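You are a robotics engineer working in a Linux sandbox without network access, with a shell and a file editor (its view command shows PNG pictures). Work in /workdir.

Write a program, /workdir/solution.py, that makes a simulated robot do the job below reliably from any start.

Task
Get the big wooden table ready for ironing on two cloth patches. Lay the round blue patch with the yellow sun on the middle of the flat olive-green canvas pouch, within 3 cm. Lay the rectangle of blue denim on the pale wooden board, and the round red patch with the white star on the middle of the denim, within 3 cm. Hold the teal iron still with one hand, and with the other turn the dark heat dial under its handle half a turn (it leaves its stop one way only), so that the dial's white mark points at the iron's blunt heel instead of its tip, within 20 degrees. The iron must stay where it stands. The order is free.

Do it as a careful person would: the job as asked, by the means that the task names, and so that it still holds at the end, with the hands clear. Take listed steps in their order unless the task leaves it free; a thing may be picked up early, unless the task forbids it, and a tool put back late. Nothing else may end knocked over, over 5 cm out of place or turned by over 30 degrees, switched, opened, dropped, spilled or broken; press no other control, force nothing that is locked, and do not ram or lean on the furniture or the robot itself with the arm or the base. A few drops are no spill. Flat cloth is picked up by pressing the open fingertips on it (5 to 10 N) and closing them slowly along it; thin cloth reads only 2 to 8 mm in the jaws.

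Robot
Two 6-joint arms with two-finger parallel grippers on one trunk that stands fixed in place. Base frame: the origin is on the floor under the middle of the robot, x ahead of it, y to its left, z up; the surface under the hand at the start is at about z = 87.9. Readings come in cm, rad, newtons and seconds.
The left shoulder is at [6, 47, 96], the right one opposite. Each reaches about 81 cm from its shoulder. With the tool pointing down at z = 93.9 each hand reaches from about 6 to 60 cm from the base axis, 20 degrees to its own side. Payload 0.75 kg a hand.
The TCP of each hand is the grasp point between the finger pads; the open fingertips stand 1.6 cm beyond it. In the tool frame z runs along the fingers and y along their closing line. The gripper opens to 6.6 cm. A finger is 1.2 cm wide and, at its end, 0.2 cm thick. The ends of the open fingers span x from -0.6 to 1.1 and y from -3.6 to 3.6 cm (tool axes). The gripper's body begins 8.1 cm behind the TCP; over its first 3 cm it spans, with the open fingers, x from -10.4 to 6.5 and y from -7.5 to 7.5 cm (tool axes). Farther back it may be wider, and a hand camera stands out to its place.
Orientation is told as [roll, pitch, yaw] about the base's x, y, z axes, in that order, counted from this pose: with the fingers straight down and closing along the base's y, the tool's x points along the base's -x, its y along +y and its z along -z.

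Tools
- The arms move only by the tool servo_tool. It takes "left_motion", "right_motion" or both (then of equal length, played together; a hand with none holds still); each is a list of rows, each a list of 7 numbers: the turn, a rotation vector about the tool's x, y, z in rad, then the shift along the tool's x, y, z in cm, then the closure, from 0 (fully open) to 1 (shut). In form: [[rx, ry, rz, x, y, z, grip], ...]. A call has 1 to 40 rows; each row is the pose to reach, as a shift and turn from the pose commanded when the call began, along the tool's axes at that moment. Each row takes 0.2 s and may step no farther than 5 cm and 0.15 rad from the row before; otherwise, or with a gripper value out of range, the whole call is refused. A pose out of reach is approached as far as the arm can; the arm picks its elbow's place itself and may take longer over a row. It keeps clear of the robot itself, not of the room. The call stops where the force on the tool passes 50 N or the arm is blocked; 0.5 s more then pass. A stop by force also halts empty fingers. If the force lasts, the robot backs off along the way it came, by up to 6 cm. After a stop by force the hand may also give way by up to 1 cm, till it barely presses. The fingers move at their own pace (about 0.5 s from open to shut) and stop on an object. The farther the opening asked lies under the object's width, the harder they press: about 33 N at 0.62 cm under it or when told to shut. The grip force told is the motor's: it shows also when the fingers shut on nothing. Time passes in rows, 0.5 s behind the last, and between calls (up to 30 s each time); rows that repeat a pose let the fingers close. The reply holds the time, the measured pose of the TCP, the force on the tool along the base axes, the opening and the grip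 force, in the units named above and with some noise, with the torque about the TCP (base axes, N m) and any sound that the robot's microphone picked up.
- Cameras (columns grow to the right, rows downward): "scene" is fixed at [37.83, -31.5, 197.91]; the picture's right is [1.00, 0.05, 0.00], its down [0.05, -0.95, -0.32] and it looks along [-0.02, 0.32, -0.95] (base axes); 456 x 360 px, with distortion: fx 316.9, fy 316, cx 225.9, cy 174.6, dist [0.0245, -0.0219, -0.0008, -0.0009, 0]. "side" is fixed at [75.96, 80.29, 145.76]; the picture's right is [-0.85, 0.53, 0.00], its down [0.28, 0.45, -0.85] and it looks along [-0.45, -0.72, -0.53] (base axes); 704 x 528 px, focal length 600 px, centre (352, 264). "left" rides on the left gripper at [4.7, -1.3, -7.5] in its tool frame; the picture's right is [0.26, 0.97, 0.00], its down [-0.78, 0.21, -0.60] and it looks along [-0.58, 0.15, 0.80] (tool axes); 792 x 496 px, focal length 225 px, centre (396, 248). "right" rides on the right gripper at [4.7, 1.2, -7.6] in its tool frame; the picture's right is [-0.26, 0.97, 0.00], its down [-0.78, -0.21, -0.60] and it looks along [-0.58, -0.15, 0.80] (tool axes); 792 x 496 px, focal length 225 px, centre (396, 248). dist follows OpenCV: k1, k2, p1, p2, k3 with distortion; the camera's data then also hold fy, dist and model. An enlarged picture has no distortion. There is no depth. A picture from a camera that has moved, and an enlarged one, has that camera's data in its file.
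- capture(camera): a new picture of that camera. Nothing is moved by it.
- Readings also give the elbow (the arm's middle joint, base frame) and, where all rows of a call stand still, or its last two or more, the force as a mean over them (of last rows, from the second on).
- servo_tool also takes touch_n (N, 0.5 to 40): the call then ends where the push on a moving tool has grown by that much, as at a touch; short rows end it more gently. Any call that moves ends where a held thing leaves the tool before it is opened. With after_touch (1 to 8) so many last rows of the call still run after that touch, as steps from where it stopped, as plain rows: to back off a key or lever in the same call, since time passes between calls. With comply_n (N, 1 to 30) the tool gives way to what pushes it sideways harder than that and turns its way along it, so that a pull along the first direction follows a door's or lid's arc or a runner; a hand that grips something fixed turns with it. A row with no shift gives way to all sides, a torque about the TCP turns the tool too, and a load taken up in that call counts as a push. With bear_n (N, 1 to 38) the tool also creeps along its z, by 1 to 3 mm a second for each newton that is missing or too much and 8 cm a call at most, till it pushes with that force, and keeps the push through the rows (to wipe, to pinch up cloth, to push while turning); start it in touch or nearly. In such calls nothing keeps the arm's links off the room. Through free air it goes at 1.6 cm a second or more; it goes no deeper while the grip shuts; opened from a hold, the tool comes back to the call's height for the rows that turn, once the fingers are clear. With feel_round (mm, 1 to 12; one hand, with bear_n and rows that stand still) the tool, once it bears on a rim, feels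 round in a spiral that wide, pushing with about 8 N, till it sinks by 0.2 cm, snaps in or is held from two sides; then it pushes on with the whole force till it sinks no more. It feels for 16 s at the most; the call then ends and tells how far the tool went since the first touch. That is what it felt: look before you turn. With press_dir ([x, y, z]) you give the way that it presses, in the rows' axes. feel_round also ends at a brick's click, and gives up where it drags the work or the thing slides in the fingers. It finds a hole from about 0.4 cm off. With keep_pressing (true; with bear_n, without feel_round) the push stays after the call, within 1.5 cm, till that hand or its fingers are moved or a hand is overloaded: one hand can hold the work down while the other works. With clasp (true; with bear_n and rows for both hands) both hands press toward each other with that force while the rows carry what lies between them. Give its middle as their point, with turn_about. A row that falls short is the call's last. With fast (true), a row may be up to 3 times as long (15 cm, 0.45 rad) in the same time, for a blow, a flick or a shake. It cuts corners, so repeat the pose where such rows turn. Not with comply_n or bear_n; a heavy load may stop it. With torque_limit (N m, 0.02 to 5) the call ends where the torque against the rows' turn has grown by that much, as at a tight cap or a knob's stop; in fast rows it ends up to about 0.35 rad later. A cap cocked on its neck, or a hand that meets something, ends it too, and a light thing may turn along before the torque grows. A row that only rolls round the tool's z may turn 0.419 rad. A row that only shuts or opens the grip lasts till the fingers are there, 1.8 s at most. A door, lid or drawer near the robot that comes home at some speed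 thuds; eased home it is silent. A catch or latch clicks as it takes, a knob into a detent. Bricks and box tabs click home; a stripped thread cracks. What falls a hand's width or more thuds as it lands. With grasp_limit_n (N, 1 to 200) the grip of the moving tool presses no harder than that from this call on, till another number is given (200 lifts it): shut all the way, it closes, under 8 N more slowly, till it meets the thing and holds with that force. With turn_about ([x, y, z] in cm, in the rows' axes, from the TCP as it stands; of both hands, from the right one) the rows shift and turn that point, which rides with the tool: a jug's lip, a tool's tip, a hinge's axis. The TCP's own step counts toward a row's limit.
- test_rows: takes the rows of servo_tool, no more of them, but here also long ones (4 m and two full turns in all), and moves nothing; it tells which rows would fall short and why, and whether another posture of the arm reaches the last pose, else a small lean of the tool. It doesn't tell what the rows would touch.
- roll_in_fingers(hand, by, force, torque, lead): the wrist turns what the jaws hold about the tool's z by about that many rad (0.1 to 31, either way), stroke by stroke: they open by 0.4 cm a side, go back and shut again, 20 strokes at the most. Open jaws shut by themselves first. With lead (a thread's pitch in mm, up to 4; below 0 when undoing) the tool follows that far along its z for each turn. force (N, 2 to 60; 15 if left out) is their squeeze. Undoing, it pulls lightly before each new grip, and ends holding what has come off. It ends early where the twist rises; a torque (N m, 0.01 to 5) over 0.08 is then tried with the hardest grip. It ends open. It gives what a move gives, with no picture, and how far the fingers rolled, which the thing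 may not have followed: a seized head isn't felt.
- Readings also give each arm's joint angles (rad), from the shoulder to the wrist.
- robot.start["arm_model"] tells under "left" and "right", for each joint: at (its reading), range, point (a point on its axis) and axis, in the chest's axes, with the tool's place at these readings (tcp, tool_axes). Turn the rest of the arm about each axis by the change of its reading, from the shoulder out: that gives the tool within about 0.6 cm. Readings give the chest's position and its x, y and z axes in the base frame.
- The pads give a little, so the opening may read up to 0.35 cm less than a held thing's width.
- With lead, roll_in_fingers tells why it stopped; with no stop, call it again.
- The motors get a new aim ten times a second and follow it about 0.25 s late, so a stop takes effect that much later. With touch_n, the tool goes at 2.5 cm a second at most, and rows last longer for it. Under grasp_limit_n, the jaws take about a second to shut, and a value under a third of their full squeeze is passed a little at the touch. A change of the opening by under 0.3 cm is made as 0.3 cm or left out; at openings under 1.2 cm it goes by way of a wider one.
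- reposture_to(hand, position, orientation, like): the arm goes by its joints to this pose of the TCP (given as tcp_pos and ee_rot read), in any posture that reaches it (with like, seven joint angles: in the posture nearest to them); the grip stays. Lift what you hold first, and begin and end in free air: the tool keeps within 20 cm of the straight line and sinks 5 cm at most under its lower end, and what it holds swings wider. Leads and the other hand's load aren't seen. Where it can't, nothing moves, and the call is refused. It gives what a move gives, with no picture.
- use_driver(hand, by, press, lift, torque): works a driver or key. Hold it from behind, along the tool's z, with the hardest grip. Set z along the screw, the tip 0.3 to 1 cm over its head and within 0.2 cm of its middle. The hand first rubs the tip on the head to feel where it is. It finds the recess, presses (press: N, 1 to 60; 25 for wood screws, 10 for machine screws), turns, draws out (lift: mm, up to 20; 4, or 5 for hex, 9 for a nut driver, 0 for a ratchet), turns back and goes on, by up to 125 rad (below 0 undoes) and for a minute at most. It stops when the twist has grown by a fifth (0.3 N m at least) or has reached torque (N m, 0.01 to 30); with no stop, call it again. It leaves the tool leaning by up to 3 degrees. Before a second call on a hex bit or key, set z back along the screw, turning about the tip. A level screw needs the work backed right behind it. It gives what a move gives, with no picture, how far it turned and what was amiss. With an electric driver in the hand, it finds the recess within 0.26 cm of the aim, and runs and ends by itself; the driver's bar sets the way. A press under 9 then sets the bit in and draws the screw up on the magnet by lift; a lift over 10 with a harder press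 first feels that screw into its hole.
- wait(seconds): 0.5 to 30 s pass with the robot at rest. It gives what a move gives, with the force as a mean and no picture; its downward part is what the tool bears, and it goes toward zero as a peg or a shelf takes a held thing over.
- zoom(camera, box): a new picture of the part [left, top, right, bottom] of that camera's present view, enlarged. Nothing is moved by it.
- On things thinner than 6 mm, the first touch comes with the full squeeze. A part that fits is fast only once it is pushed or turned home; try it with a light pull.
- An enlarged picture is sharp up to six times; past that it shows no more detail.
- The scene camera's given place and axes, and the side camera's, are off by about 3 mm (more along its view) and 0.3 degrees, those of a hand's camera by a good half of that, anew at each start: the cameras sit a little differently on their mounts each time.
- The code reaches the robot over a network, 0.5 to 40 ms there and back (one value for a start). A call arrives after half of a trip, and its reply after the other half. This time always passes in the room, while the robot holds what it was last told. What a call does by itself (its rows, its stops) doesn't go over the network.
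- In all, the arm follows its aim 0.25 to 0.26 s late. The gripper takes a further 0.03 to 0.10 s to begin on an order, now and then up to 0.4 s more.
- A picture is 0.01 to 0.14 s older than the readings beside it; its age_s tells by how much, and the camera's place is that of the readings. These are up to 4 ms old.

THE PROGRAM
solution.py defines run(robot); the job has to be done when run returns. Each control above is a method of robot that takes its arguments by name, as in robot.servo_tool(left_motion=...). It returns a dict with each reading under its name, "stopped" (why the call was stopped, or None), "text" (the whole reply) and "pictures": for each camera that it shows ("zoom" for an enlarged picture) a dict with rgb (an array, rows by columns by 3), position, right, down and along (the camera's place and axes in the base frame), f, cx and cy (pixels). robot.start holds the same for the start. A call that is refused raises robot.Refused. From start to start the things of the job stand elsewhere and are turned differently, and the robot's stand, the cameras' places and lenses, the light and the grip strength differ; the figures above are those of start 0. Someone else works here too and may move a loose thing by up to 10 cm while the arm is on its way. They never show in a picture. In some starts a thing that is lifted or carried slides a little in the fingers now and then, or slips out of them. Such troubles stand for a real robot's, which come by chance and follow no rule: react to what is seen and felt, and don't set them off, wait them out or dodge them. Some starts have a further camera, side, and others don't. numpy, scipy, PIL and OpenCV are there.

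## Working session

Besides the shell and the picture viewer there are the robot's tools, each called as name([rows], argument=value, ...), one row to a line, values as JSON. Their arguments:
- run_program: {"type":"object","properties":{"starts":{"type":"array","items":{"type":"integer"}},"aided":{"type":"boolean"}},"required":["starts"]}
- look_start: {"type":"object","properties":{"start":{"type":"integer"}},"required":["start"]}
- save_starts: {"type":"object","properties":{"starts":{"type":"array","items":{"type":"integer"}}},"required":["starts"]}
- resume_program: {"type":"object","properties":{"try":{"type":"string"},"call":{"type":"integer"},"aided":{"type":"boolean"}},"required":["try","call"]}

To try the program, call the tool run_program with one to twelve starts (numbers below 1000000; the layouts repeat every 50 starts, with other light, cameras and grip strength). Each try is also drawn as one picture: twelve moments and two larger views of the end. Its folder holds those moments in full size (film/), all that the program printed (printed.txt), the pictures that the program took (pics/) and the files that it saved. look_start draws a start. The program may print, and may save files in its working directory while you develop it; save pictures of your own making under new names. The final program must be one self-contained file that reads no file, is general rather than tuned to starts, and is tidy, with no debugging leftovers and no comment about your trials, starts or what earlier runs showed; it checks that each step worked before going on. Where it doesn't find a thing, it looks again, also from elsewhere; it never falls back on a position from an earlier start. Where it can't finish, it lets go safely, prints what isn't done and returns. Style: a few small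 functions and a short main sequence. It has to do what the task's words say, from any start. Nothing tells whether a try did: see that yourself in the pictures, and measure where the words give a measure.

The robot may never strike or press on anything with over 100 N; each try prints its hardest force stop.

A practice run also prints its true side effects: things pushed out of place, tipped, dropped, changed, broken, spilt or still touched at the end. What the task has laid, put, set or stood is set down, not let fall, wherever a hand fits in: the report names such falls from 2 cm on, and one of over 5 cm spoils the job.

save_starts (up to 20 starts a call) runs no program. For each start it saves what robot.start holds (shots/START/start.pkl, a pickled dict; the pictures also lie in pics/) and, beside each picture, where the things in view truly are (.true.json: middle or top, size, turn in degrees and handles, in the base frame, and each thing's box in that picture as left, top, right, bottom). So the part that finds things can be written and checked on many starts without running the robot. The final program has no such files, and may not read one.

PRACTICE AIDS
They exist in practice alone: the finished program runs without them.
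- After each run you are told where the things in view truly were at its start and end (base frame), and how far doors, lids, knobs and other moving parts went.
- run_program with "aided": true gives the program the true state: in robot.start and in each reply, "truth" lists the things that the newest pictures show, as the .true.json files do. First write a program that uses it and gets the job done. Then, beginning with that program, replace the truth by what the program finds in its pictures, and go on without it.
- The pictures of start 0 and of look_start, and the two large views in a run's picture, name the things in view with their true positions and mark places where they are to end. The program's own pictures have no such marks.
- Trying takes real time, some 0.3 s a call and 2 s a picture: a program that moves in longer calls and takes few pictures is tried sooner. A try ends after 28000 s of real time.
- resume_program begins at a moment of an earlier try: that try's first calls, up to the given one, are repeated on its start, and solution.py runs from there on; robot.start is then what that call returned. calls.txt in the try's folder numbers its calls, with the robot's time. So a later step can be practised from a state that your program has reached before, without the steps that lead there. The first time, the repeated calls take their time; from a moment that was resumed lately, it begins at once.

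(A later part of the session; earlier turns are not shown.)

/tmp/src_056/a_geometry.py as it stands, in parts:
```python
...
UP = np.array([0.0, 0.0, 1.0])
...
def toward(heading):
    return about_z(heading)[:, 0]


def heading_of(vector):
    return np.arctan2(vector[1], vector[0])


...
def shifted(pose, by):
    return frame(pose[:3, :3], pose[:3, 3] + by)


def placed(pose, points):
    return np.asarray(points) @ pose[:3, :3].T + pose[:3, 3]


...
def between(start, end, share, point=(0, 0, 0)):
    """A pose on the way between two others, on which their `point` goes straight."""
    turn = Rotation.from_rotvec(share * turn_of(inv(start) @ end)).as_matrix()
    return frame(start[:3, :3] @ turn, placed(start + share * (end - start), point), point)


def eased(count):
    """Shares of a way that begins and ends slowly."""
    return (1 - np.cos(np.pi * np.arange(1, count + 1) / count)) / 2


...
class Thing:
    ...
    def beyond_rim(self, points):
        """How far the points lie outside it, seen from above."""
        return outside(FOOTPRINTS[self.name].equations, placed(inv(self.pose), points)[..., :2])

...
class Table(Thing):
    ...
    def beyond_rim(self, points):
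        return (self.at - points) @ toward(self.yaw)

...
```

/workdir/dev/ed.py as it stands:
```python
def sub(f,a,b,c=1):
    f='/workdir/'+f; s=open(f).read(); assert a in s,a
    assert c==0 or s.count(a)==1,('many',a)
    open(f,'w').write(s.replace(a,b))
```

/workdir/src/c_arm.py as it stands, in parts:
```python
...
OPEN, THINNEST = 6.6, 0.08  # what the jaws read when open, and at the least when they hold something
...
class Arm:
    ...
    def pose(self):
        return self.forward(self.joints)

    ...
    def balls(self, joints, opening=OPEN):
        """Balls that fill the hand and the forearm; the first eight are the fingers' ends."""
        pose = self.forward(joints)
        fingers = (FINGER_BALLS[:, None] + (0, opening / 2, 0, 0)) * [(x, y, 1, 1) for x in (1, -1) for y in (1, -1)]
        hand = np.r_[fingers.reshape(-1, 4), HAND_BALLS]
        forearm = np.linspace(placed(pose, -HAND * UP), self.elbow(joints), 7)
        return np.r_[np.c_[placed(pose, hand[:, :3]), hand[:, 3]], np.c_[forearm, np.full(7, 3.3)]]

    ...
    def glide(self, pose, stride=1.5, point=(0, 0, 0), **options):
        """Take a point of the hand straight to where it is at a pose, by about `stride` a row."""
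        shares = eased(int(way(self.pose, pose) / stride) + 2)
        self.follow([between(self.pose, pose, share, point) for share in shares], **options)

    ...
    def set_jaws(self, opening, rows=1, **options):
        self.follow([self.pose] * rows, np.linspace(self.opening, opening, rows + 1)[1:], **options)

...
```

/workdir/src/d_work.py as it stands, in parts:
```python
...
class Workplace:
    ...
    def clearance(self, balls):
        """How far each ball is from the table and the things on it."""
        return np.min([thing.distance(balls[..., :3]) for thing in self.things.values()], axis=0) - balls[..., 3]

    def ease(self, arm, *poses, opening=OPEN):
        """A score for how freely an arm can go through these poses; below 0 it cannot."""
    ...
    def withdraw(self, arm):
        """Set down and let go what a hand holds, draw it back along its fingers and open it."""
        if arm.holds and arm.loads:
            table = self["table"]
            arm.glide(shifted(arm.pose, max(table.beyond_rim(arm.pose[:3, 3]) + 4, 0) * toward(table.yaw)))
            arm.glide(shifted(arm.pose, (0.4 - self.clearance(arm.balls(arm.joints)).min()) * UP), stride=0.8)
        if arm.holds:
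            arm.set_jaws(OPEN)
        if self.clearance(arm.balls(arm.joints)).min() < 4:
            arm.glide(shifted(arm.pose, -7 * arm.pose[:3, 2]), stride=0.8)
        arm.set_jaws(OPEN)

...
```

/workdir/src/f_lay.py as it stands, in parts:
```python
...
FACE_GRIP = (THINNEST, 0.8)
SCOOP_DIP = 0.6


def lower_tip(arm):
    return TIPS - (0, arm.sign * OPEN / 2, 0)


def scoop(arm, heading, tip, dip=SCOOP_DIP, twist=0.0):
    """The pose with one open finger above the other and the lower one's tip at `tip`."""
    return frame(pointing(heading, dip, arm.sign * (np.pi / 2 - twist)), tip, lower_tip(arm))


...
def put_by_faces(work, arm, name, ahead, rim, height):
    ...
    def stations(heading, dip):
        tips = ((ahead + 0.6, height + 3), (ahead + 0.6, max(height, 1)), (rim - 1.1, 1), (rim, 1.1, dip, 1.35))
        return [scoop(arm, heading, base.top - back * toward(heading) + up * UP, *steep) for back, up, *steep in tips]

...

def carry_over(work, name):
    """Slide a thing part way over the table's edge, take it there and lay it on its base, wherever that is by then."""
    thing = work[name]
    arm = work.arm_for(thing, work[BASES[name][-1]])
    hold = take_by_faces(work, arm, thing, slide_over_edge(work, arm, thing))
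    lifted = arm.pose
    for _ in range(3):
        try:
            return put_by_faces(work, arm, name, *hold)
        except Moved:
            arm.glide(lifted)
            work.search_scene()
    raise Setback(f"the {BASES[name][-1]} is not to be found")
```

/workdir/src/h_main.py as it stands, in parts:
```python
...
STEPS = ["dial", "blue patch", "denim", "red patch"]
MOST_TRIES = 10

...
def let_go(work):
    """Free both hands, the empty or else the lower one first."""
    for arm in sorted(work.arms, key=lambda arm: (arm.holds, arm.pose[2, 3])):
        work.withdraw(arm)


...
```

```bash
cd /workdir; W=190 dev/lg 057_start0 120 165; grep -n "^15[4-9] \|^16[01] " runs/057_start0/log.txt | cut -c1-200; W=190 dev/lg 057_start9 99 172
```

```text
145 260.8 r set_jaws 1 [0. 0. 0. 0.] [26.4,-28.83,95.88] gap 6.6 0.1 
146 269.6 r travel 40 [ 0. 8.7 -0.6 0. ] [17.77,-28.71,94.98] gap 6.6 0.1 
147 272.5 r travel 12 [-0.8 0.6 -0.7 0. ] [17.02,-27.77,95.01] gap 6.6 0.1  err [ 0.1 -0.4 -0. ] [ 5 8 10 -6 14 10]
 look 54 [-0.2 0.1 0. ] [0.2 0.5 0.1] denim m0.98 s1.00 at [ 25.9 -30.4] 83 d0.3 true [25.7,-30.0,88.1] yaw 173.0 |tab 0.4 0.7 |iro 0.8 1.0 |pou 0.6 0.1 |boa 0.8 1.0 |red 0.9 1.0
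149 275.4 r glide 9 [-0.1 4.6 5.6 0. ] [19.2,-27.89,88.25] gap 6.6 0.1  err [0. 0. 0.] [ 0 0 0 0 2 -1]
 look 55 [ 0. -0. -0.1] [0. 0.3 0. ] denim m0.98 s1.00 at [ 26.2 -30.4] 84 d0.3 true [25.7,-30.0,88.1] yaw 173.0 |tab 0.3 0.7 |iro 0.5 0.9 |boa 0.9 0.7 |red 0.8 1.0
151 277.7 r glide 6 [-0.1 -3.1 3.8 0. ] [24.02,-28.82,88.17] gap 6.6 0.1  err [-0. -0. -0.1] [-2 0 0 1 -7 0]
152 279.4 r glide 6 [-0.5 -4.4 -3. 0. ] [24.16,-28.87,93.18] gap 6.6 0.0  err [ 0. 0. -0.] [-2 0 0 1 -2 -2]
153 281.5 r set_jaws 8 [0. 0. 0. 0.8] [24.15,-28.77,93.33] gap 1.33 0.0 
154 282.2 r set_jaws 1 [0. 0. 0. 1.] [24.15,-28.77,93.34] gap 0.18 32.4 
155 283.7 r glide 5 [-0.1 -4.3 -2.7 1. ] [24.2,-28.89,98.33] gap 0.18 33.2  err [-0.1 0. -0.1] [2 4 0 0 1 6]
SETBACK test
156 284.4 l set_jaws 1 [-0. 0. 0. 0.] [21.63,64.37,115.56] gap 6.58 0.0 
157 285.8 r glide 4 [-0.5 -2. 3.8 1. ] [28.24,-29.14,98.34] gap 0.18 32.6  err [-0.1 0.1 -0. ] [ 4 -2 2 0 -1 4]
158 288.1 r glide 9 [0.7 5.5 3.3 1. ] [28.27,-29.23,92.5] gap 0.18 33.0  err [ 0.1 -0.1 0.3] [ -3 -8 1 -5 5 -20]
159 290.0 r set_jaws 1 [0. 0. 0. 0.] [28.3,-29.23,92.53] gap 6.6 0.1 
160 292.5 r glide 10 [-0.5 -0.7 -7.5 0. ] [22.49,-28.17,96.34] gap 6.6 0.1  err [-0.2 -0. -0.2] [ 1 -1 0 12 -3 5]
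161 293.2 r set_jaws 1 [0. 0. 0. 0.] [22.47,-28.18,96.36] gap 6.6 0.0  err [ 0. -0.5 -1.3] [-37 31 19 28 0 -22]
176 321.7 l travel 39 [ 22.8 -36.1 3.4 0. ] [30.9,22.87,111.22] gap 6.58 0.0  err [-0.1 -0.2 -0.8] [-26 16 7 36 3 -18]
 look 67 [-0.3 0.4 -0. ] [-0.1 0.1 -0.1] table m0.96 s0.52 at [27. 0.] -6 d0.3 true - |iro 0.7 0.6 |pou 1.0 0.5 |boa 1.0 0.1 |red 0.9 1.0 |blu 1.0 0.4 err [-0.2 -0.3 -0.4] [ 2 -11 23 -5 -5 -
185 341.8 r travel 39 [24.9 35.6 1.6 0. ] [31.61,-23.03,110.8] gap 6.6 0.1  err [ 0.1 0.3 -1.1] [ 21 24 8 -30 0 17]
 look 74 [ 0.4 -0.1 0. ] [-0.4 0.4 -0.7] table m1.00 s0.56 at [27.1 0. ] -6 d0.1 true - |boa 1.0 0.8 |red 0.9 1.0 err [-0.3 0.2 -0.1] [-10 -13 14 5 -3 -8]
SURVEY 0.5 inf inf 0 ? denim 
SETBACK the denim is nowhere to be seen
194 354.6 l set_jaws 1 [ 0. 0. -0. 0.] [21.79,63.8,115.65] gap 6.58 0.0 
195 355.3 r set_jaws 1 [0. 0. 0. 0.] [21.45,-64.36,115.96] gap 6.6 0.1 
208 369.1 l travel 39 [ 22.6 -36. 1.7 0. ] [30.95,22.63,111.34] gap 6.58 0.0  err [-0.2 -0.3 -0.7] [-19 15 5 15 2 -19]
 look 92 [-0. 0.1 0.1] [-0.2 -0.1 0.1] table m0.99 s0.53 at [27. 0.] -6 d0.2 true - |iro 0.6 0.6 |pou 1.0 0.5 |boa 1.0 0.1 |red 0.9 1.0 |blu 1.0 0.5 err [-0.1 -0.2 -0.3] [ 5 -6 15 -9 -3 5]
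217 389.3 r travel 39 [24. 35.8 0. 0. ] [31.41,-22.63,111.24] gap 6.6 0.1  err [-0. 0.5 -0.7] [15 22 -3 -9 4 16]
 look 99 [ 0.1 -0. -0.1] [-0. 0.1 0. ] table m1.00 s0.59 at [27.1 0. ] -6 d0.1 true - |boa 1.0 0.8 |red 1.0 1.0 err [-0.3 0.2 -0.2] [-11 -17 19 7 -8 -9]
SURVEY 0.5 inf inf 0 ? denim 
SETBACK the denim is nowhere to be seen
226 402.1 l set_jaws 1 [ 0. -0. -0. 0.] [21.94,63.91,115.68] gap 6.58 0.0 
227 402.8 r set_jaws 1 [ 0. -0. 0. 0.] [21.45,-64.36,115.96] gap 6.6 0.0 
240 416.6 l travel 39 [ 22.5 -36.1 2. 0. ] [31.0,22.51,111.08] gap 6.58 0.1  err [-0.1 -0.5 -0.8] [-22 15 8 19 -6 -23]
 look 117 [-0. 0. -0.1] [ 0.1 0. -0. ] table m1.00 s0.53 at [27. 0.] -6 d0.3 true - |iro 0.6 0.7 |pou 1.0 0.5 |boa 1.0 0.1 |red 0.9 1.0 |blu 1.0 0.4 err [-0. -0.1 -0.1] [-2 -5 7 -1 -2 0]
249 436.8 r travel 39 [24. 35.8 -0.2 0. ] [31.29,-22.66,111.4] gap 6.6 0.0  err [-0.1 0.4 -0.6] [ 18 20 -3 -13 8 15]
 look 124 [0. 0. 0.] [-0. -0. 0.] table m1.00 s0.59 at [27.1 0. ] -6 d0.1 true - |boa 1.0 0.8 |red 0.9 1.0 err [-0.4 0.2 -0.4] [-13 -14 23 7 -6 -12]
SURVEY 0.5 inf inf 0 ? denim 
SETBACK the denim is nowhere to be seen
258 449.7 l set_jaws 1 [ 0. -0. -0. 0.] [22.01,63.96,115.85] gap 6.58 0.1 
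259 450.4 r set_jaws 1 [-0. 0. 0. 0.] [21.37,-64.36,115.73] gap 6.6 0.0 
272 464.0 l travel 38 [ 22.6 -36.1 1.8 0. ] [31.0,22.58,111.26] gap 6.58 0.1  err [-0.1 -0.4 -0.6] [-18 18 -1 15 6 -14]
 look 142 [ 0. 0. -0.] [ 0. -0. 0.1] table m0.99 s0.54 at [27. 0.] -6 d0.3 true - |iro 0.6 0.7 |pou 1.0 0.5 |boa 1.0 0.1 |red 0.9 1.0 |blu 1.0 0.4 err [-0.5 -0.1 -0.4] [ 17 -17 27 -7 -10 9]
281 484.0 r travel 39 [23.9 35.9 -0.2 0. ] [31.44,-22.71,111.32] gap 6.6 0.0  err [-0. 0.4 -0.8] [ 16 21 0 -14 1 17]
 look 149 [0. 0. 0.1] [ 0. -0.2 -0. ] table m1.00 s0.58 at [27.1 0. ] -6 d0.1 true - |boa 1.0 0.8 |red 0.9 1.0 err [-0.2 0.1 -0.3] [-11 -10 17 9 -7 -7]
214:154 282.2 r set_jaws<grip<take_by_faces 1 [0. 0. 0. 1.] [24.15, -28.77, 93.34] F [0.7, 2.3, -1.7] gap 0.18 32.4 
215:155 283.7 r glide<take_by_faces<carry_over 5 [-0.1 -4.3 -2.7  1. ] [24.2, -28.89, 98.33] F [3.0, -0.1, -8.9] gap 0.18 33.2 
218:156 284.4 l set_jaws<withdraw<let_go 1 [-0.  0.  0.  0.] [21.63, 64.37, 115.56] F [2.5, 0.1, -7.8] gap 6.58 0.0 
219:157 285.8 r glide<withdraw<let_go 4 [-0.5 -2.   3.8  1. ] [28.24, -29.14, 98.34] F [-5.0, -8.2, -0.2] gap 0.18 32.6 
221:158 288.1 r glide<withdraw<let_go 9 [0.7 5.5 3.3 1. ] [28.27, -29.23, 92.5] F [-6.8, 1.9, 12.1] gap 0.18 33.0 
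223:159 290.0 r set_jaws<withdraw<let_go 1 [0. 0. 0. 0.] [28.3, -29.23, 92.53] F [0.3, -3.6, 2.1] gap 6.6 0.1 
224:160 292.5 r glide<withdraw<let_go 10 [-0.5 -0.7 -7.5  0. ] [22.49, -28.17, 96.34] F [2.1, 0.3, -8.5] gap 6.6 0.1 
226:161 293.2 r set_jaws<withdraw<let_go 1 [0. 0. 0. 0.] [22.47, -28.18, 96.36] F [3.4, 1.4, -9.5] gap 6.6 0.0 
 look 44 [0.1 0.1 0.1] [-0.1 0.2 0.1] denim m0.99 s0.81 at [ 35.3 -32.4] 45 d0.2 true [34.7,-32.3,87.8] yaw 134.0 |tab 0.8 0.5 |boa 1.0 0.7 |red 0.7 1.0
125 232.1 r set_jaws 1 [-0. 0. 0. 0.8] [34.86,-30.52,95.42] gap 1.46 0.2 
126 234.8 r travel 9 [ 2.1 -0. 0. 0.8] [35.09,-32.55,96.01] gap 1.46 0.2  err [-0.4 -0.1 -0.1] [ 0 -9 12 4 -1 1]
 look 45 [ 0.1 0. -0.1] [-0.3 0.2 0. ] denim m1.00 s0.84 at [ 35.3 -32.3] 45 d0.0 true [34.7,-32.3,87.8] yaw 134.0 |tab 0.8 0.5 |boa 1.0 0.5 |red 0.7 1.0
128 237.2 r glide 6 [-0.3 0.2 4.7 0.8] [35.33,-32.4,91.71] gap 1.46 0.0  err [-0.1 -0. -0.1] [-1 3 -1 1 6 3]
 look 46 [ 0. -0.1 0. ] [ 0.2 -0.3 0. ] denim m1.00 s0.77 at [ 35.4 -32.4] 45 d0.1 true [34.7,-32.3,87.8] yaw 134.0 |tab 0.8 0.5 |boa 1.0 0.3 |red 0.7 1.0
130 239.0 r glide 3 [-0.2 -0. 2. 0.8] [35.39,-32.36,89.79] gap 1.46 0.1  err [ 0. -0.1 0.1] [-1 -4 3 -1 -5 -1]
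131 241.5 r touch_down 10 [ 0. 0. -0. 0.8] [35.45,-32.34,89.54] gap 1.48 0.8 
 look 47 [-0. -0.1 -0.1] [ 0.1 -0. 0.1] denim m0.99 s0.75 at [ 35.4 -32.4] 45 d0.1 true [34.7,-32.3,87.8] yaw 134.0 |tab 0.9 0.5 |boa 1.0 0.2 |red 0.7 1.0
133 243.7 r glide 5 [-2.3 1.2 -0.2 0.8] [34.88,-31.55,89.59] gap 1.38 0.1  err [ 1.1 -1.1 -0. ] [-28 11 -14 -32 4 -6]
 look 48 [ 0. -0. 0.] [-0. -0. 0.] denim m0.99 s0.74 at [ 35. -31.9] 45 d0.3 true [34.2,-31.7,87.8] yaw 134.0 |tab 0.9 0.4 |boa 1.0 0.2 |red 0.7 1.0
135 246.0 r glide 5 [-2.2 1.2 -0.2 0.8] [33.24,-29.71,89.59] gap 1.39 0.2  err [ 0.1 0. -0. ] [ 4 0 1 -8 -5 4]
 look 49 [-0. -0.1 0. ] [ 0. 0. -0.] denim m1.00 s0.72 at [ 33.7 -30.4] 45 d0.5 true [32.9,-30.2,87.8] yaw 134.0 |tab 0.7 0.5 |boa 0.9 0.3 |red 0.8 1.0
137 249.1 r glide 9 [-5.2 2.9 -0.6 0.8] [28.88,-24.88,89.59] gap 1.42 0.1  err [-0.3 0.4 0. ] [ 9 0 0 14 -1 0]
 look 50 [-0.1 0. -0. ] [-0.2 -0.1 0. ] denim m0.98 s0.59 at [ 30. -26.5] 46 d1.2 true [29.4,-26.3,87.8] yaw 135.0 |tab 0.8 0.7 |boa 1.0 0.2 |red 1.0 0.3
139 251.0 r glide 3 [ 1. -0.5 0.2 0.8] [28.28,-24.33,89.52] gap 1.54 2.5  err [-1.2 1.3 -0. ] [35 1 -1 39 -1 12]
140 252.5 r lift_off 5 [-0.1 -0.8 -6.9 0.8] [29.18,-24.54,95.2] gap 1.46 0.2  err [ 0.4 -0.7 -0.5] [-17 5 11 -12 -4 -16]
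 look 51 [0.1 0.1 0.1] [0.2 0.3 0. ] denim m0.99 s0.59 at [ 29.7 -26.2] 46 d0.4 true [29.1,-26.0,87.8] yaw 135.0 |tab 0.6 0.6 |boa 1.0 0.5 |red 0.9 0.5
142 254.6 r set_jaws 1 [-0. -0. 0. 0.8] [29.19,-24.56,95.25] gap 1.46 0.2 
143 257.4 r travel 9 [ 1.4 -1. -0.5 0.8] [30.03,-25.94,96.39] gap 1.46 0.1  err [0. 0.1 0.2] [ 0 -7 0 3 -3 -1]
 look 52 [0. 0. 0.] [-0.1 0. 0. ] denim m1.00 s0.62 at [ 29.7 -26.2] 46 d0.0 true [29.1,-26.0,87.8] yaw 135.0 |tab 0.7 0.5 |boa 1.0 0.4 |red 0.9 0.5
145 259.8 r glide 6 [-0. 0.7 5.1 0.8] [29.92,-26.01,91.74] gap 1.46 0.1  err [0. 0. 0.1] [ 0 0 -1 0 0 8]
 look 53 [-0.1 -0. -0. ] [-0. -0.1 0. ] denim m0.97 s0.64 at [ 29.7 -26.2] 46 d0.1 true [29.1,-26.0,87.8] yaw 135.0 |tab 0.7 0.6 |boa 1.0 0.2 |red 1.0 0.5
147 261.9 r glide 4 [-0.2 0.1 2. 0.8] [29.83,-26.01,89.7] gap 1.46 0.2  err [-0.1 -0. -0. ] [ 0 1 0 2 3 -1]
148 264.4 r touch_down 10 [-0. -0. -0. 0.8] [29.86,-26.0,89.53] gap 1.5 0.9 
 look 54 [-0. -0.1 -0. ] [ 0. -0.2 0. ] denim m0.96 s0.65 at [ 29.7 -26.2] 46 d0.0 true [29.1,-26.0,87.8] yaw 135.0 |tab 0.8 0.6 |boa 1.0 0.2 |red 1.0 0.5
150 266.7 r glide 5 [-2.8 0.1 -0.5 0.8] [29.86,-25.04,89.57] gap 1.54 2.1  err [ 1. -1.4 0. ] [-33 -7 8 -33 1 -12]
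 look 55 [-0. -0. -0.] [0. 0. 0.] denim m1.00 s0.62 at [ 29.7 -25.6] 46 d0.3 true [29.1,-25.4,87.8] yaw 136.0 |tab 0.8 0.6 |boa 1.0 0.2 |red 1.0 0.5
152 269.0 r glide 5 [-2.5 0.5 -0.2 0.8] [28.88,-22.43,89.58] gap 1.44 0.0  err [0.1 0.3 0. ] [ 1 7 -10 2 1 2]
 look 56 [ 0. 0. -0.] [0. 0. 0.] denim m1.00 s0.56 at [ 29. -23.6] 47 d0.6 true [28.4,-23.3,87.8] yaw 136.0 |tab 0.7 0.7 |boa 1.0 0.2 |red 1.0 0.3
154 271.0 r glide 3 [-1.4 0.5 -0.1 0.8] [28.27,-21.16,89.56] gap 1.43 0.0  err [0.2 0.1 0. ] [-1 2 -4 -3 -3 -1]
 look 57 [ 0. -0.1 -0. ] [ 0.1 0.1 -0. ] denim m1.00 s0.54 at [ 28.6 -22.7] 47 d0.5 true [28.0,-22.5,87.8] yaw 136.0 |tab 0.7 0.7 |boa 0.9 0.4 |red 0.9 0.3
156 272.7 r glide 3 [1.3 0.1 0.5 0.8] [28.07,-21.0,89.54] gap 1.39 0.0  err [-0.6 1. -0.1] [23 8 -8 19 -9 9]
157 274.2 r lift_off 5 [-0.1 -0.8 -7. 0.8] [27.92,-20.64,95.38] gap 1.46 0.1  err [-0.5 -0.1 -0.2] [ 5 -4 10 9 6 0]
 look 58 [0. 0.1 0. ] [ 0.1 0.2 -0. ] denim m0.99 s0.58 at [ 28.3 -22.5] 47 d0.3 true [27.8,-22.3,87.8] yaw 136.0 |tab 0.6 0.6 |boa 1.0 0.3 |red 1.0 0.2
159 276.0 r set_jaws 1 [0. 0. 0. 0.] [27.87,-20.75,95.46] gap 6.58 0.1 
160 284.8 r travel 40 [-0.7 10.1 -2.4 0. ] [17.67,-22.4,96.35] gap 6.58 0.1 
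161 287.5 r travel 11 [-0.7 1.5 -0.1 0. ] [16.65,-21.86,95.76] gap 6.58 0.0  err [-0. 0.1 0.4] [ 9 4 -7 -8 25 11]
 look 59 [-0.2 -0.1 0.2] [0.2 0.6 0.8] denim m1.00 s1.00 at [ 28.6 -22.4] 46 d0.3 true [27.8,-22.3,87.8] yaw 136.0 |tab 0.4 0.7 |iro 0.9 0.8 |pou 0.8 0.5 |boa 0.9 0.9 |red 0.8 1.0 |blu 1.0 0
163 290.4 r glide 9 [0.6 5.5 5.9 0. ] [19.02,-21.53,88.12] gap 6.58 0.0  err [0.1 0.1 0. ] [-5 1 -2 -4 -1 1]
 look 60 [-0. -0.2 -0.2] [-0.2 0.2 -0.1] denim m0.99 s1.00 at [ 28.9 -22.3] 46 d0.3 true [27.8,-22.3,87.8] yaw 136.0 |tab 0.4 0.8 |iro 0.8 0.5 |pou 0.9 0.4 |boa 1.0 0.9 |red 0.8 1.0 |blu 0.6
165 292.9 r glide 7 [-0.6 -3.2 4.3 0. ] [24.09,-20.67,88.21] gap 6.58 0.1  err [-0. 0.1 -0. ] [ 0 0 -2 0 -2 -4]
166 295.3 r glide 9 [ 0.1 -6.8 -4.1 0. ] [24.4,-21.12,95.35] gap 6.58 0.0  err [ 0. -0.2 -0.2] [0 6 0 7 6 0]
167 296.2 r glide 2 [-0.4 -0.2 -0.1 0. ] [24.42,-20.89,95.53] gap 6.58 0.0  err [ 0.1 0. -0. ] [ 0 3 0 -6 1 0]
168 298.6 r set_jaws 8 [-0. 0. 0. 0.8] [24.36,-20.66,95.61] gap 1.3 0.0 
169 299.5 r set_jaws 1 [ 0. 0. -0. 1.] [24.36,-20.66,95.61] gap 0.18 33.3 
170 301.0 r glide 5 [ 0.1 -4.4 -2.6 1. ] [24.49,-21.01,100.47] gap 0.18 32.5  err [-0. -0.2 -0.2] [0 0 5 4 0 9]
SETBACK test
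171 301.8 l set_jaws 1 [ 0. -0. 0. 0.] [19.9,64.32,115.24] gap 6.58 0.0 
172 303.3 r glide 5 [ 0.5 -2.4 5.4 1. ] [30.12,-20.85,100.48] gap 0.18 33.2  err [-0.2 0.2 0.1] [ 5 -6 0 3 -4 -2]
173 306.2 r glide 12 [0.6 7.8 4.2 1. ] [30.26,-20.37,93.43] gap 0.35 33.1  err [0.4 0.1 1.4] [ -4 -25 -9 -11 17 -16]
174 307.8 r set_jaws 1 [0. 0. 0. 0.] [30.31,-20.39,93.44] gap 6.6 0.0 
175 310.3 r glide 10 [-0.4 -1.3 -7.4 0. ] [24.6,-21.66,96.11] gap 6.6 0.0  err [-0.2 -0.3 -1.3] [-10 19 6 32 -25 -10]
176 311.0 r set_jaws 1 [0. 0. 0. 0.] [24.6,-21.66,96.11] gap 6.6 0.1  err [-0.1 -0.9 -1.3] [-51 33 17 29 -6 -39]
SURVEY 1.6 24.9 19.1 0 ? 
186 332.0 r set_jaws 1 [-0. 0. 0. 0.8] [20.88,-65.6,114.48] gap 1.54 0.1 
187 341.0 r travel 40 [23.6 33.8 16.3 0.8] [33.12,-27.63,95.94] gap 1.54 0.0 
188 342.8 r travel 6 [-2. 1.1 0.6 0.8] [31.87,-25.81,95.08] gap 1.54 0.1  err [ 0.2 -0.6 -1. ] [ 5 24 6 -43 3 26]
 look 67 [ 0.2 0. -0.2] [-0.9 0.3 -0.8] denim m1.00 s0.63 at [ 31.2 -25.4] 75 d0.2 true [30.5,-25.3,87.8] yaw 164.0 |tab 0.8 0.5 |boa 1.0 0.4 |red 1.0 0.8
190 345.0 r glide 5 [-1. 0.5 3.2 0.8] [31.22,-25.18,91.86] gap 1.54 0.0  err [-0.1 0. 0.1] [ 1 -4 2 1 0 0]
 look 68 [-0. 0. -0.] [-0.1 -0. 0.1] denim m1.00 s0.66 at [ 31.2 -25.5] 74 d0.1 true [30.5,-25.3,87.8] yaw 164.0 |tab 0.8 0.5 |boa 1.0 0.2 |red 1.0 0.6
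192 347.0 r glide 4 [-0. -0. 2.1 0.8] [31.28,-25.21,89.72] gap 1.54 0.1  err [-0.1 0.1 -0.1] [ 0 3 -1 5 0 -4]
193 349.5 r touch_down 10 [0. 0. 0. 0.8] [31.31,-25.2,89.52] gap 1.55 0.3 
 look 69 [-0. -0.1 -0. ] [-0.1 -0.1 -0.1] denim m0.99 s0.66 at [ 31.2 -25.4] 74 d0.0 true [30.5,-25.3,87.8] yaw 164.0 |tab 0.6 0.6 |boa 1.0 0.2 |red 0.9 0.6
195 351.7 r glide 5 [-0.9 2.4 -0.1 0.8] [30.01,-25.2,89.56] gap 1.36 0.0  err [ 1.1 -0.3 -0. ] [-19 10 -11 -20 -13 -2]
 look 70 [-0. -0. 0.] [ 0.1 -0.1 0. ] denim m0.99 s0.63 at [ 30.2 -25.5] 75 d0.3 true [29.6,-25.3,87.8] yaw 164.0 |tab 0.8 0.6 |boa 1.0 0.2 |red 1.0 0.5
197 353.7 r glide 4 [-0.7 1.7 -0.1 0.8] [28.35,-24.95,89.56] gap 1.34 0.0  err [ 0.2 -0. 0.1] [-2 1 -3 -5 0 0]
 look 71 [-0. 0. -0.] [-0.1 0.1 0.1] denim m1.00 s0.58 at [ 28.8 -25.3] 75 d0.3 true [28.2,-25.1,87.8] yaw 164.0 |tab 0.7 0.7 |boa 1.0 0.2 |red 1.0 0.3
199 355.3 r glide 2 [-0.3 0.6 -0.1 0.8] [27.75,-24.86,89.57] gap 1.34 0.1  err [-0. -0. -0.1] [ 0 3 0 0 1 -1]
 look 72 [0. 0. 0.1] [ 0. -0.1 -0. ] denim m1.00 s0.59 at [ 28.3 -25.2] 75 d0.1 true [27.7,-25.0,87.8] yaw 164.0 |tab 0.7 0.7 |boa 1.0 0.1 |red 1.0 0.2
201 357.5 r lift_off 5 [ 0. -0.9 -6.9 0.8] [26.85,-24.15,95.24] gap 1.54 0.0  err [-1.3 0.3 -0.3] [ 28 -13 21 17 1 16]
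 look 73 [ 0.1 0. -0. ] [-0.1 0.5 0. ] denim m0.99 s0.58 at [ 27.9 -25.1] 75 d0.4 true [27.3,-24.9,87.8] yaw 164.0 |tab 0.6 0.7 |boa 1.0 0.4 |red 1.0 0.2
203 359.2 r set_jaws 1 [-0. 0. 0. 0.] [26.84,-24.17,95.3] gap 6.6 0.1 
204 368.0 r travel 40 [-4. 5.9 -1.3 0. ] [20.14,-21.75,96.3] gap 6.6 0.0 
```

```bash
cd /workdir; python3 - <<'E'
import sys,re; sys.path.insert(0,'dev')
from ed import sub
sub('src/d_work.py','''        """Set down and let go what a hand holds, draw it back along its fingers and open it."""
        if arm.holds and arm.loads:
            table = self["table"]
            arm.glide(shifted(arm.pose, max(table.beyond_rim(arm.pose[:3, 3]) + 4, 0) * toward(table.yaw)))
            arm.glide(shifted(arm.pose, (0.4 - self.clearance(arm.balls(arm.joints)).min()) * UP), stride=0.8)
''','''        """Let go what a hand holds, draw it back along its fingers and open it."""
''')
F='src/f_lay.py'
sub(F,'SCOOP_DIP = 0.6\n','SCOOP_DIP, TWIST = 0.6, 1.35\n')
sub(F,'(rim, 1.1, dip, 1.35)','(rim, 1.1, dip, TWIST)')
sub(F,'def carry_over(','''def put_aside(work, arm):
    """Lay what a hand carries right under it, but well inside the table's edge."""
    table, tip = work["table"], lower_tip(arm)
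    arm.glide(shifted(arm.pose, max(table.beyond_rim(placed(arm.pose, tip)) + 5, 0) * toward(table.yaw)))
    arm.glide(shifted(arm.pose, (0.8 - work.clearance(arm.balls(arm.joints)).min()) * UP), stride=0.8)
    arm.set_jaws(OPEN, rows=12)
    steep = scoop(arm, heading_of(arm.pose[:3, 2]), placed(arm.pose, tip), 1.2, TWIST)
    if work.ease(arm, *(between(arm.pose, steep, share, tip) for share in eased(4))) > 0:
        arm.glide(steep, stride=0.6, point=tip)


def carry_over(''')
sub('src/h_main.py','''        work.withdraw(arm)
''','''        if arm.holds and arm.loads:
            put_aside(work, arm)
        work.withdraw(arm)
''')
sub('src/h_main.py','MOST_TRIES = 10','MOST_TRIES = 7')
E
dev/mk m16
```

```text
1337 solution.py
```

run_program(starts=[0,3,20,64], aided=true)

```text
start 0: the program ran to its end; ended at 743 s after 393 calls; force stops 0; side effects: none; picture: runs/058_start0/film.png
truly, at the start (base frame, cm): iron-on patch middle [38.1, 28.9, 88.1], turned -131.0 degrees; stiff canvas pouch middle [48.2, 42.4, 88.9], turned -15.0 degrees; stiffened denim cuff middle [27.9, -36.7, 88.1], turned 171.0 degrees; sanded sign board middle [45.9, -24.2, 88.9], turned -96.0 degrees; sew-on patch middle [33.8, -7.6, 88.1], turned 72.0 degrees; iron middle [44.6, 13.6, 95.5], turned 172.0 degrees; iron heat dial middle [43.1, 13.8, 95.8], turned to 0.0 degrees (shut 0.0, open 270.0); yarn core middle [57.6, -47.5, 90.4], turned -96.0 degrees; thread cone middle [58.9, -54.7, 93.7], turned -146.0 degrees; yarn core middle [58.2, -41.5, 90.4], turned -96.0 degrees; yarn core middle [58.8, -35.6, 90.4], turned -96.0 degrees; thread cone middle [64.5, 10.1, 93.7], turned 108.0 degrees
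truly, at the end (base frame, cm): iron-on patch middle [48.1, 42.6, 90.1], turned -87.0 degrees; stiff canvas pouch middle [48.2, 42.4, 88.9], turned -15.0 degrees; stiffened denim cuff middle [46.4, -24.2, 90.1], turned -179.0 degrees; sanded sign board middle [45.9, -24.2, 88.9], turned -96.0 degrees; sew-on patch middle [45.8, -24.4, 90.4], turned 46.0 degrees; iron middle [44.6, 13.6, 95.5], turned 172.0 degrees; iron heat dial middle [43.1, 13.8, 95.8], turned to 0.0 degrees (shut 0.0, open 270.0); thread cone middle [58.9, -54.7, 93.7], turned -146.0 degrees
truly, parts that move: iron heat dial turns from 0 (shut) to 270 (open) degrees: 0 at the start, 0 to 0 on the way, 0 at the end; yarn winder crank turns from 0 (shut) to 360 (open) degrees: 0 at the start, 0 to 0 on the way, 0 at the end
Setback: test.
Setback: test.
Setback: test.
Setback: the red patch has been moved at the table's edge.
The table is ready for ironing.

start 3: the program ran to its end; ended at 782 s after 407 calls; force stops 0; side effects: none; picture: runs/058_start3/film.png
truly, at the start (base frame, cm): iron-on patch middle [46.1, 27.6, 87.2], turned -58.0 degrees; stiff canvas pouch middle [59.3, 35.0, 88.1], turned -91.0 degrees; stiffened denim cuff middle [42.2, -32.6, 87.2], turned -89.0 degrees; sanded sign board middle [56.9, -31.6, 88.1], turned -96.0 degrees; sew-on patch middle [44.7, -18.6, 87.2], turned -105.0 degrees; iron middle [53.6, 2.8, 94.6], turned -145.0 degrees; iron heat dial middle [52.4, 2.0, 95.0], turned to 0.0 degrees (shut 0.0, open 270.0)
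truly, at the end (base frame, cm): iron-on patch middle [59.5, 35.1, 89.2], turned -17.0 degrees; stiff canvas pouch middle [59.3, 35.0, 88.1], turned -91.0 degrees; stiffened denim cuff middle [57.9, -32.5, 89.2], turned -63.0 degrees; sanded sign board middle [58.2, -32.0, 88.1], turned -93.0 degrees; sew-on patch middle [58.1, -32.6, 89.5], turned -130.0 degrees; iron middle [53.6, 2.8, 94.6], turned -145.0 degrees; iron heat dial middle [52.4, 2.0, 95.0], turned to 0.0 degrees (shut 0.0, open 270.0)
truly, parts that move: iron heat dial turns from 0 (shut) to 270 (open) degrees: 0 at the start, 0 to 0 on the way, 0 at the end
Setback: test.
Setback: test.
Setback: test.
The table is ready for ironing.

start 20: the program ran to its end; ended at 783 s after 393 calls; force stops 0; side effects: none; picture: runs/058_start20/film.png
truly, at the start (base frame, cm): iron-on patch middle [33.2, 43.8, 88.0], turned -101.0 degrees; stiff canvas pouch middle [46.3, 37.6, 88.8], turned 95.0 degrees; stiffened denim cuff middle [34.2, -28.3, 88.0], turned 26.0 degrees; sanded sign board middle [48.5, -19.3, 88.8], turned -92.0 degrees; sew-on patch middle [35.5, -15.5, 88.0], turned -14.0 degrees; iron middle [41.5, 13.1, 95.4], turned 14.0 degrees; iron heat dial middle [42.9, 13.4, 95.7], turned to 0.0 degrees (shut 0.0, open 270.0); thread cone middle [65.4, -45.6, 93.6], turned -138.0 degrees; thread cone middle [62.0, 19.4, 93.6], turned 116.0 degrees; yarn core middle [63.1, -38.6, 90.3], turned -88.0 degrees; wound bobbin middle [60.6, 28.7, 88.8], turned -88.0 degrees; yarn core middle [62.9, -32.6, 90.3], turned -88.0 degrees; thread cone middle [62.3, 10.4, 93.6], turned 29.0 degrees; steel bobbin middle [60.5, 32.3, 88.8], turned -88.0 degrees
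truly, at the end (base frame, cm): iron-on patch middle [46.8, 38.2, 90.0], turned -112.0 degrees; stiff canvas pouch middle [46.3, 37.6, 88.8], turned 95.0 degrees; stiffened denim cuff middle [46.5, -21.5, 90.0], turned 54.0 degrees; sanded sign board middle [47.0, -20.8, 88.8], turned -97.0 degrees; sew-on patch middle [47.4, -21.8, 90.3], turned -56.0 degrees; iron middle [41.5, 13.1, 95.4], turned 14.0 degrees; iron heat dial middle [42.9, 13.4, 95.7], turned to 0.0 degrees (shut 0.0, open 270.0); leather label middle [55.2, 66.1, 88.0], turned -88.0 degrees; leather label middle [55.5, 57.6, 88.0], turned -88.0 degrees; badge blank with artwork middle [55.0, 75.5, 88.6], turned -88.0 degrees
truly, parts that move: iron heat dial turns from 0 (shut) to 270 (open) degrees: 0 at the start, 0 to 0 on the way, 0 at the end
Setback: test.
Setback: test.
Setback: test.
The table is ready for ironing.

start 64: the program ran to its end; ended at 633 s after 312 calls; force stops 0; side effects: none; picture: runs/058_start64/film.png
truly, at the start (base frame, cm): iron-on patch middle [35.1, 35.3, 87.7], turned 109.0 degrees; stiff canvas pouch middle [39.4, 49.6, 88.6], turned -113.0 degrees; stiffened denim cuff middle [27.0, -27.1, 87.7], turned -179.0 degrees; sanded sign board middle [44.9, -17.9, 88.6], turned -95.0 degrees; sew-on patch middle [29.2, -11.4, 87.7], turned -72.0 degrees; iron middle [38.0, 11.5, 95.2], turned -62.0 degrees; iron heat dial middle [38.7, 10.2, 95.5], turned to 0.0 degrees (shut 0.0, open 270.0); thread cone middle [58.3, -48.2, 93.3], turned -145.0 degrees; yarn core middle [56.9, -41.1, 90.1], turned -95.0 degrees; yarn core middle [57.4, -35.1, 90.1], turned -95.0 degrees; yarn core middle [58.0, -29.1, 90.1], turned -95.0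 degrees
truly, at the end (base frame, cm): iron-on patch middle [39.8, 50.4, 89.7], turned 171.0 degrees; stiff canvas pouch middle [39.4, 49.6, 88.6], turned -113.0 degrees; stiffened denim cuff middle [45.1, -18.5, 89.7], turned -123.0 degrees; sanded sign board middle [44.9, -17.9, 88.6], turned -95.0 degrees; sew-on patch middle [45.5, -18.5, 90.0], turned -93.0 degrees; iron middle [38.0, 11.5, 95.2], turned -62.0 degrees; iron heat dial middle [38.7, 10.2, 95.5], turned to 0.0 degrees (shut 0.0, open 270.0)
truly, parts that move: iron heat dial turns from 0 (shut) to 270 (open) degrees: 0 at the start, 0 to 0 on the way, 0 at the end
Setback: test.
Setback: test.
Setback: test.
The table is ready for ironing.
```

```bash
cd /workdir; dev/sm 058; grep -c "glide<put_aside" runs/058*/log.txt
```

```text
== 058_start0
6 16.6 21.8 29.6 0 ? 
59 SETBACK test
69 19.7 21.8 29.6 0 ? 
117 0.3 21.8 29.6 0 ? PUT blu [0.1 0.2] [2.4 3.6 0.9] 1.2
154 SETBACK test
164 0.3 14.5 23.9 0 ? 
215 0.3 0.5 20.7 0 ? PUT den [ 0.5 -0. ] [2.  4.3 1.4] 1.2
283 SETBACK test
293 0.4 0.5 19.3 0 ? 
345 SETBACK the red has been moved at the table's edge
351 0.4 0.5 25.6 0 ? 
386 0.3 0.5 0.6 0 ? PUT red [-0.3 -0.6] [1.  3.6 0.2] 1.19
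== 058_start20
6 14.4 16.9 12.9 0 ? 
49 SETBACK test
59 13.9 16.9 12.9 0 ? 
115 0.9 16.9 12.9 0 ? PUT blu [0.6 0.5] [2.3 3.6 0.9] 1.21
152 SETBACK test
162 0.9 14.1 14.1 0 ? 
187 0.9 14.7 13.4 0 ? 
209 0.9 14.9 13.7 0 ? 
234 0.9 16.0 14.0 0 ? 
283 0.9 1.2 13.3 0 ? PUT den [ 0.  -1.1] [4.  6.6 3.8] 1.21
322 SETBACK test
332 0.9 1.2 12.5 0 ? 
386 0.9 0.9 0.9 0 ? PUT red [ 0.9 -0.1] [2.  3.6 0.7] 1.21
== 058_start3
7 15.0 14.6 14.2 0 ? 
48 SETBACK test
57 11.6 14.6 14.2 0 ? 
82 12.5 14.6 14.2 0 ? 
136 0.4 14.6 14.2 0 ? PUT blu [ 0.2 -0. ] [2.4 3.6 1. ] 1.21
175 SETBACK test
185 0.4 12.0 15.7 0 ? 
209 0.4 13.4 15.4 0 ? 
263 0.4 0.6 19.0 0 ? PUT den [-0.2 -0.6] [4.3 6.9 3.9] 1.21
319 SETBACK test
329 0.4 0.7 17.9 0 ? 
400 0.4 0.7 0.2 0 ? PUT red [0.2 0. ] [1.9 3.6 0.7] 1.2
== 058_start64
6 14.9 20.2 15.9 0 ? 
42 SETBACK test
52 18.8 20.2 15.9 0 ? 
101 0.9 20.2 15.9 0 ? PUT blu [0.9 0. ] [2.5 3.6 1. ] 1.2
148 SETBACK test
158 0.9 15.7 16.4 0 ? 
208 0.9 0.6 17.4 0 ? PUT den [ 0.2 -0.6] [4.1 6.6 3.8] 1.21
243 SETBACK test
253 0.9 0.6 13.2 0 ? 
305 0.9 0.6 0.4 0 ? PUT red [0.4 0.1] [1.7 3.6 0.6] 1.21
runs/058_start0/log.txt:12
runs/058_start20/log.txt:12
runs/058_start3/log.txt:12
runs/058_start64/log.txt:12
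```

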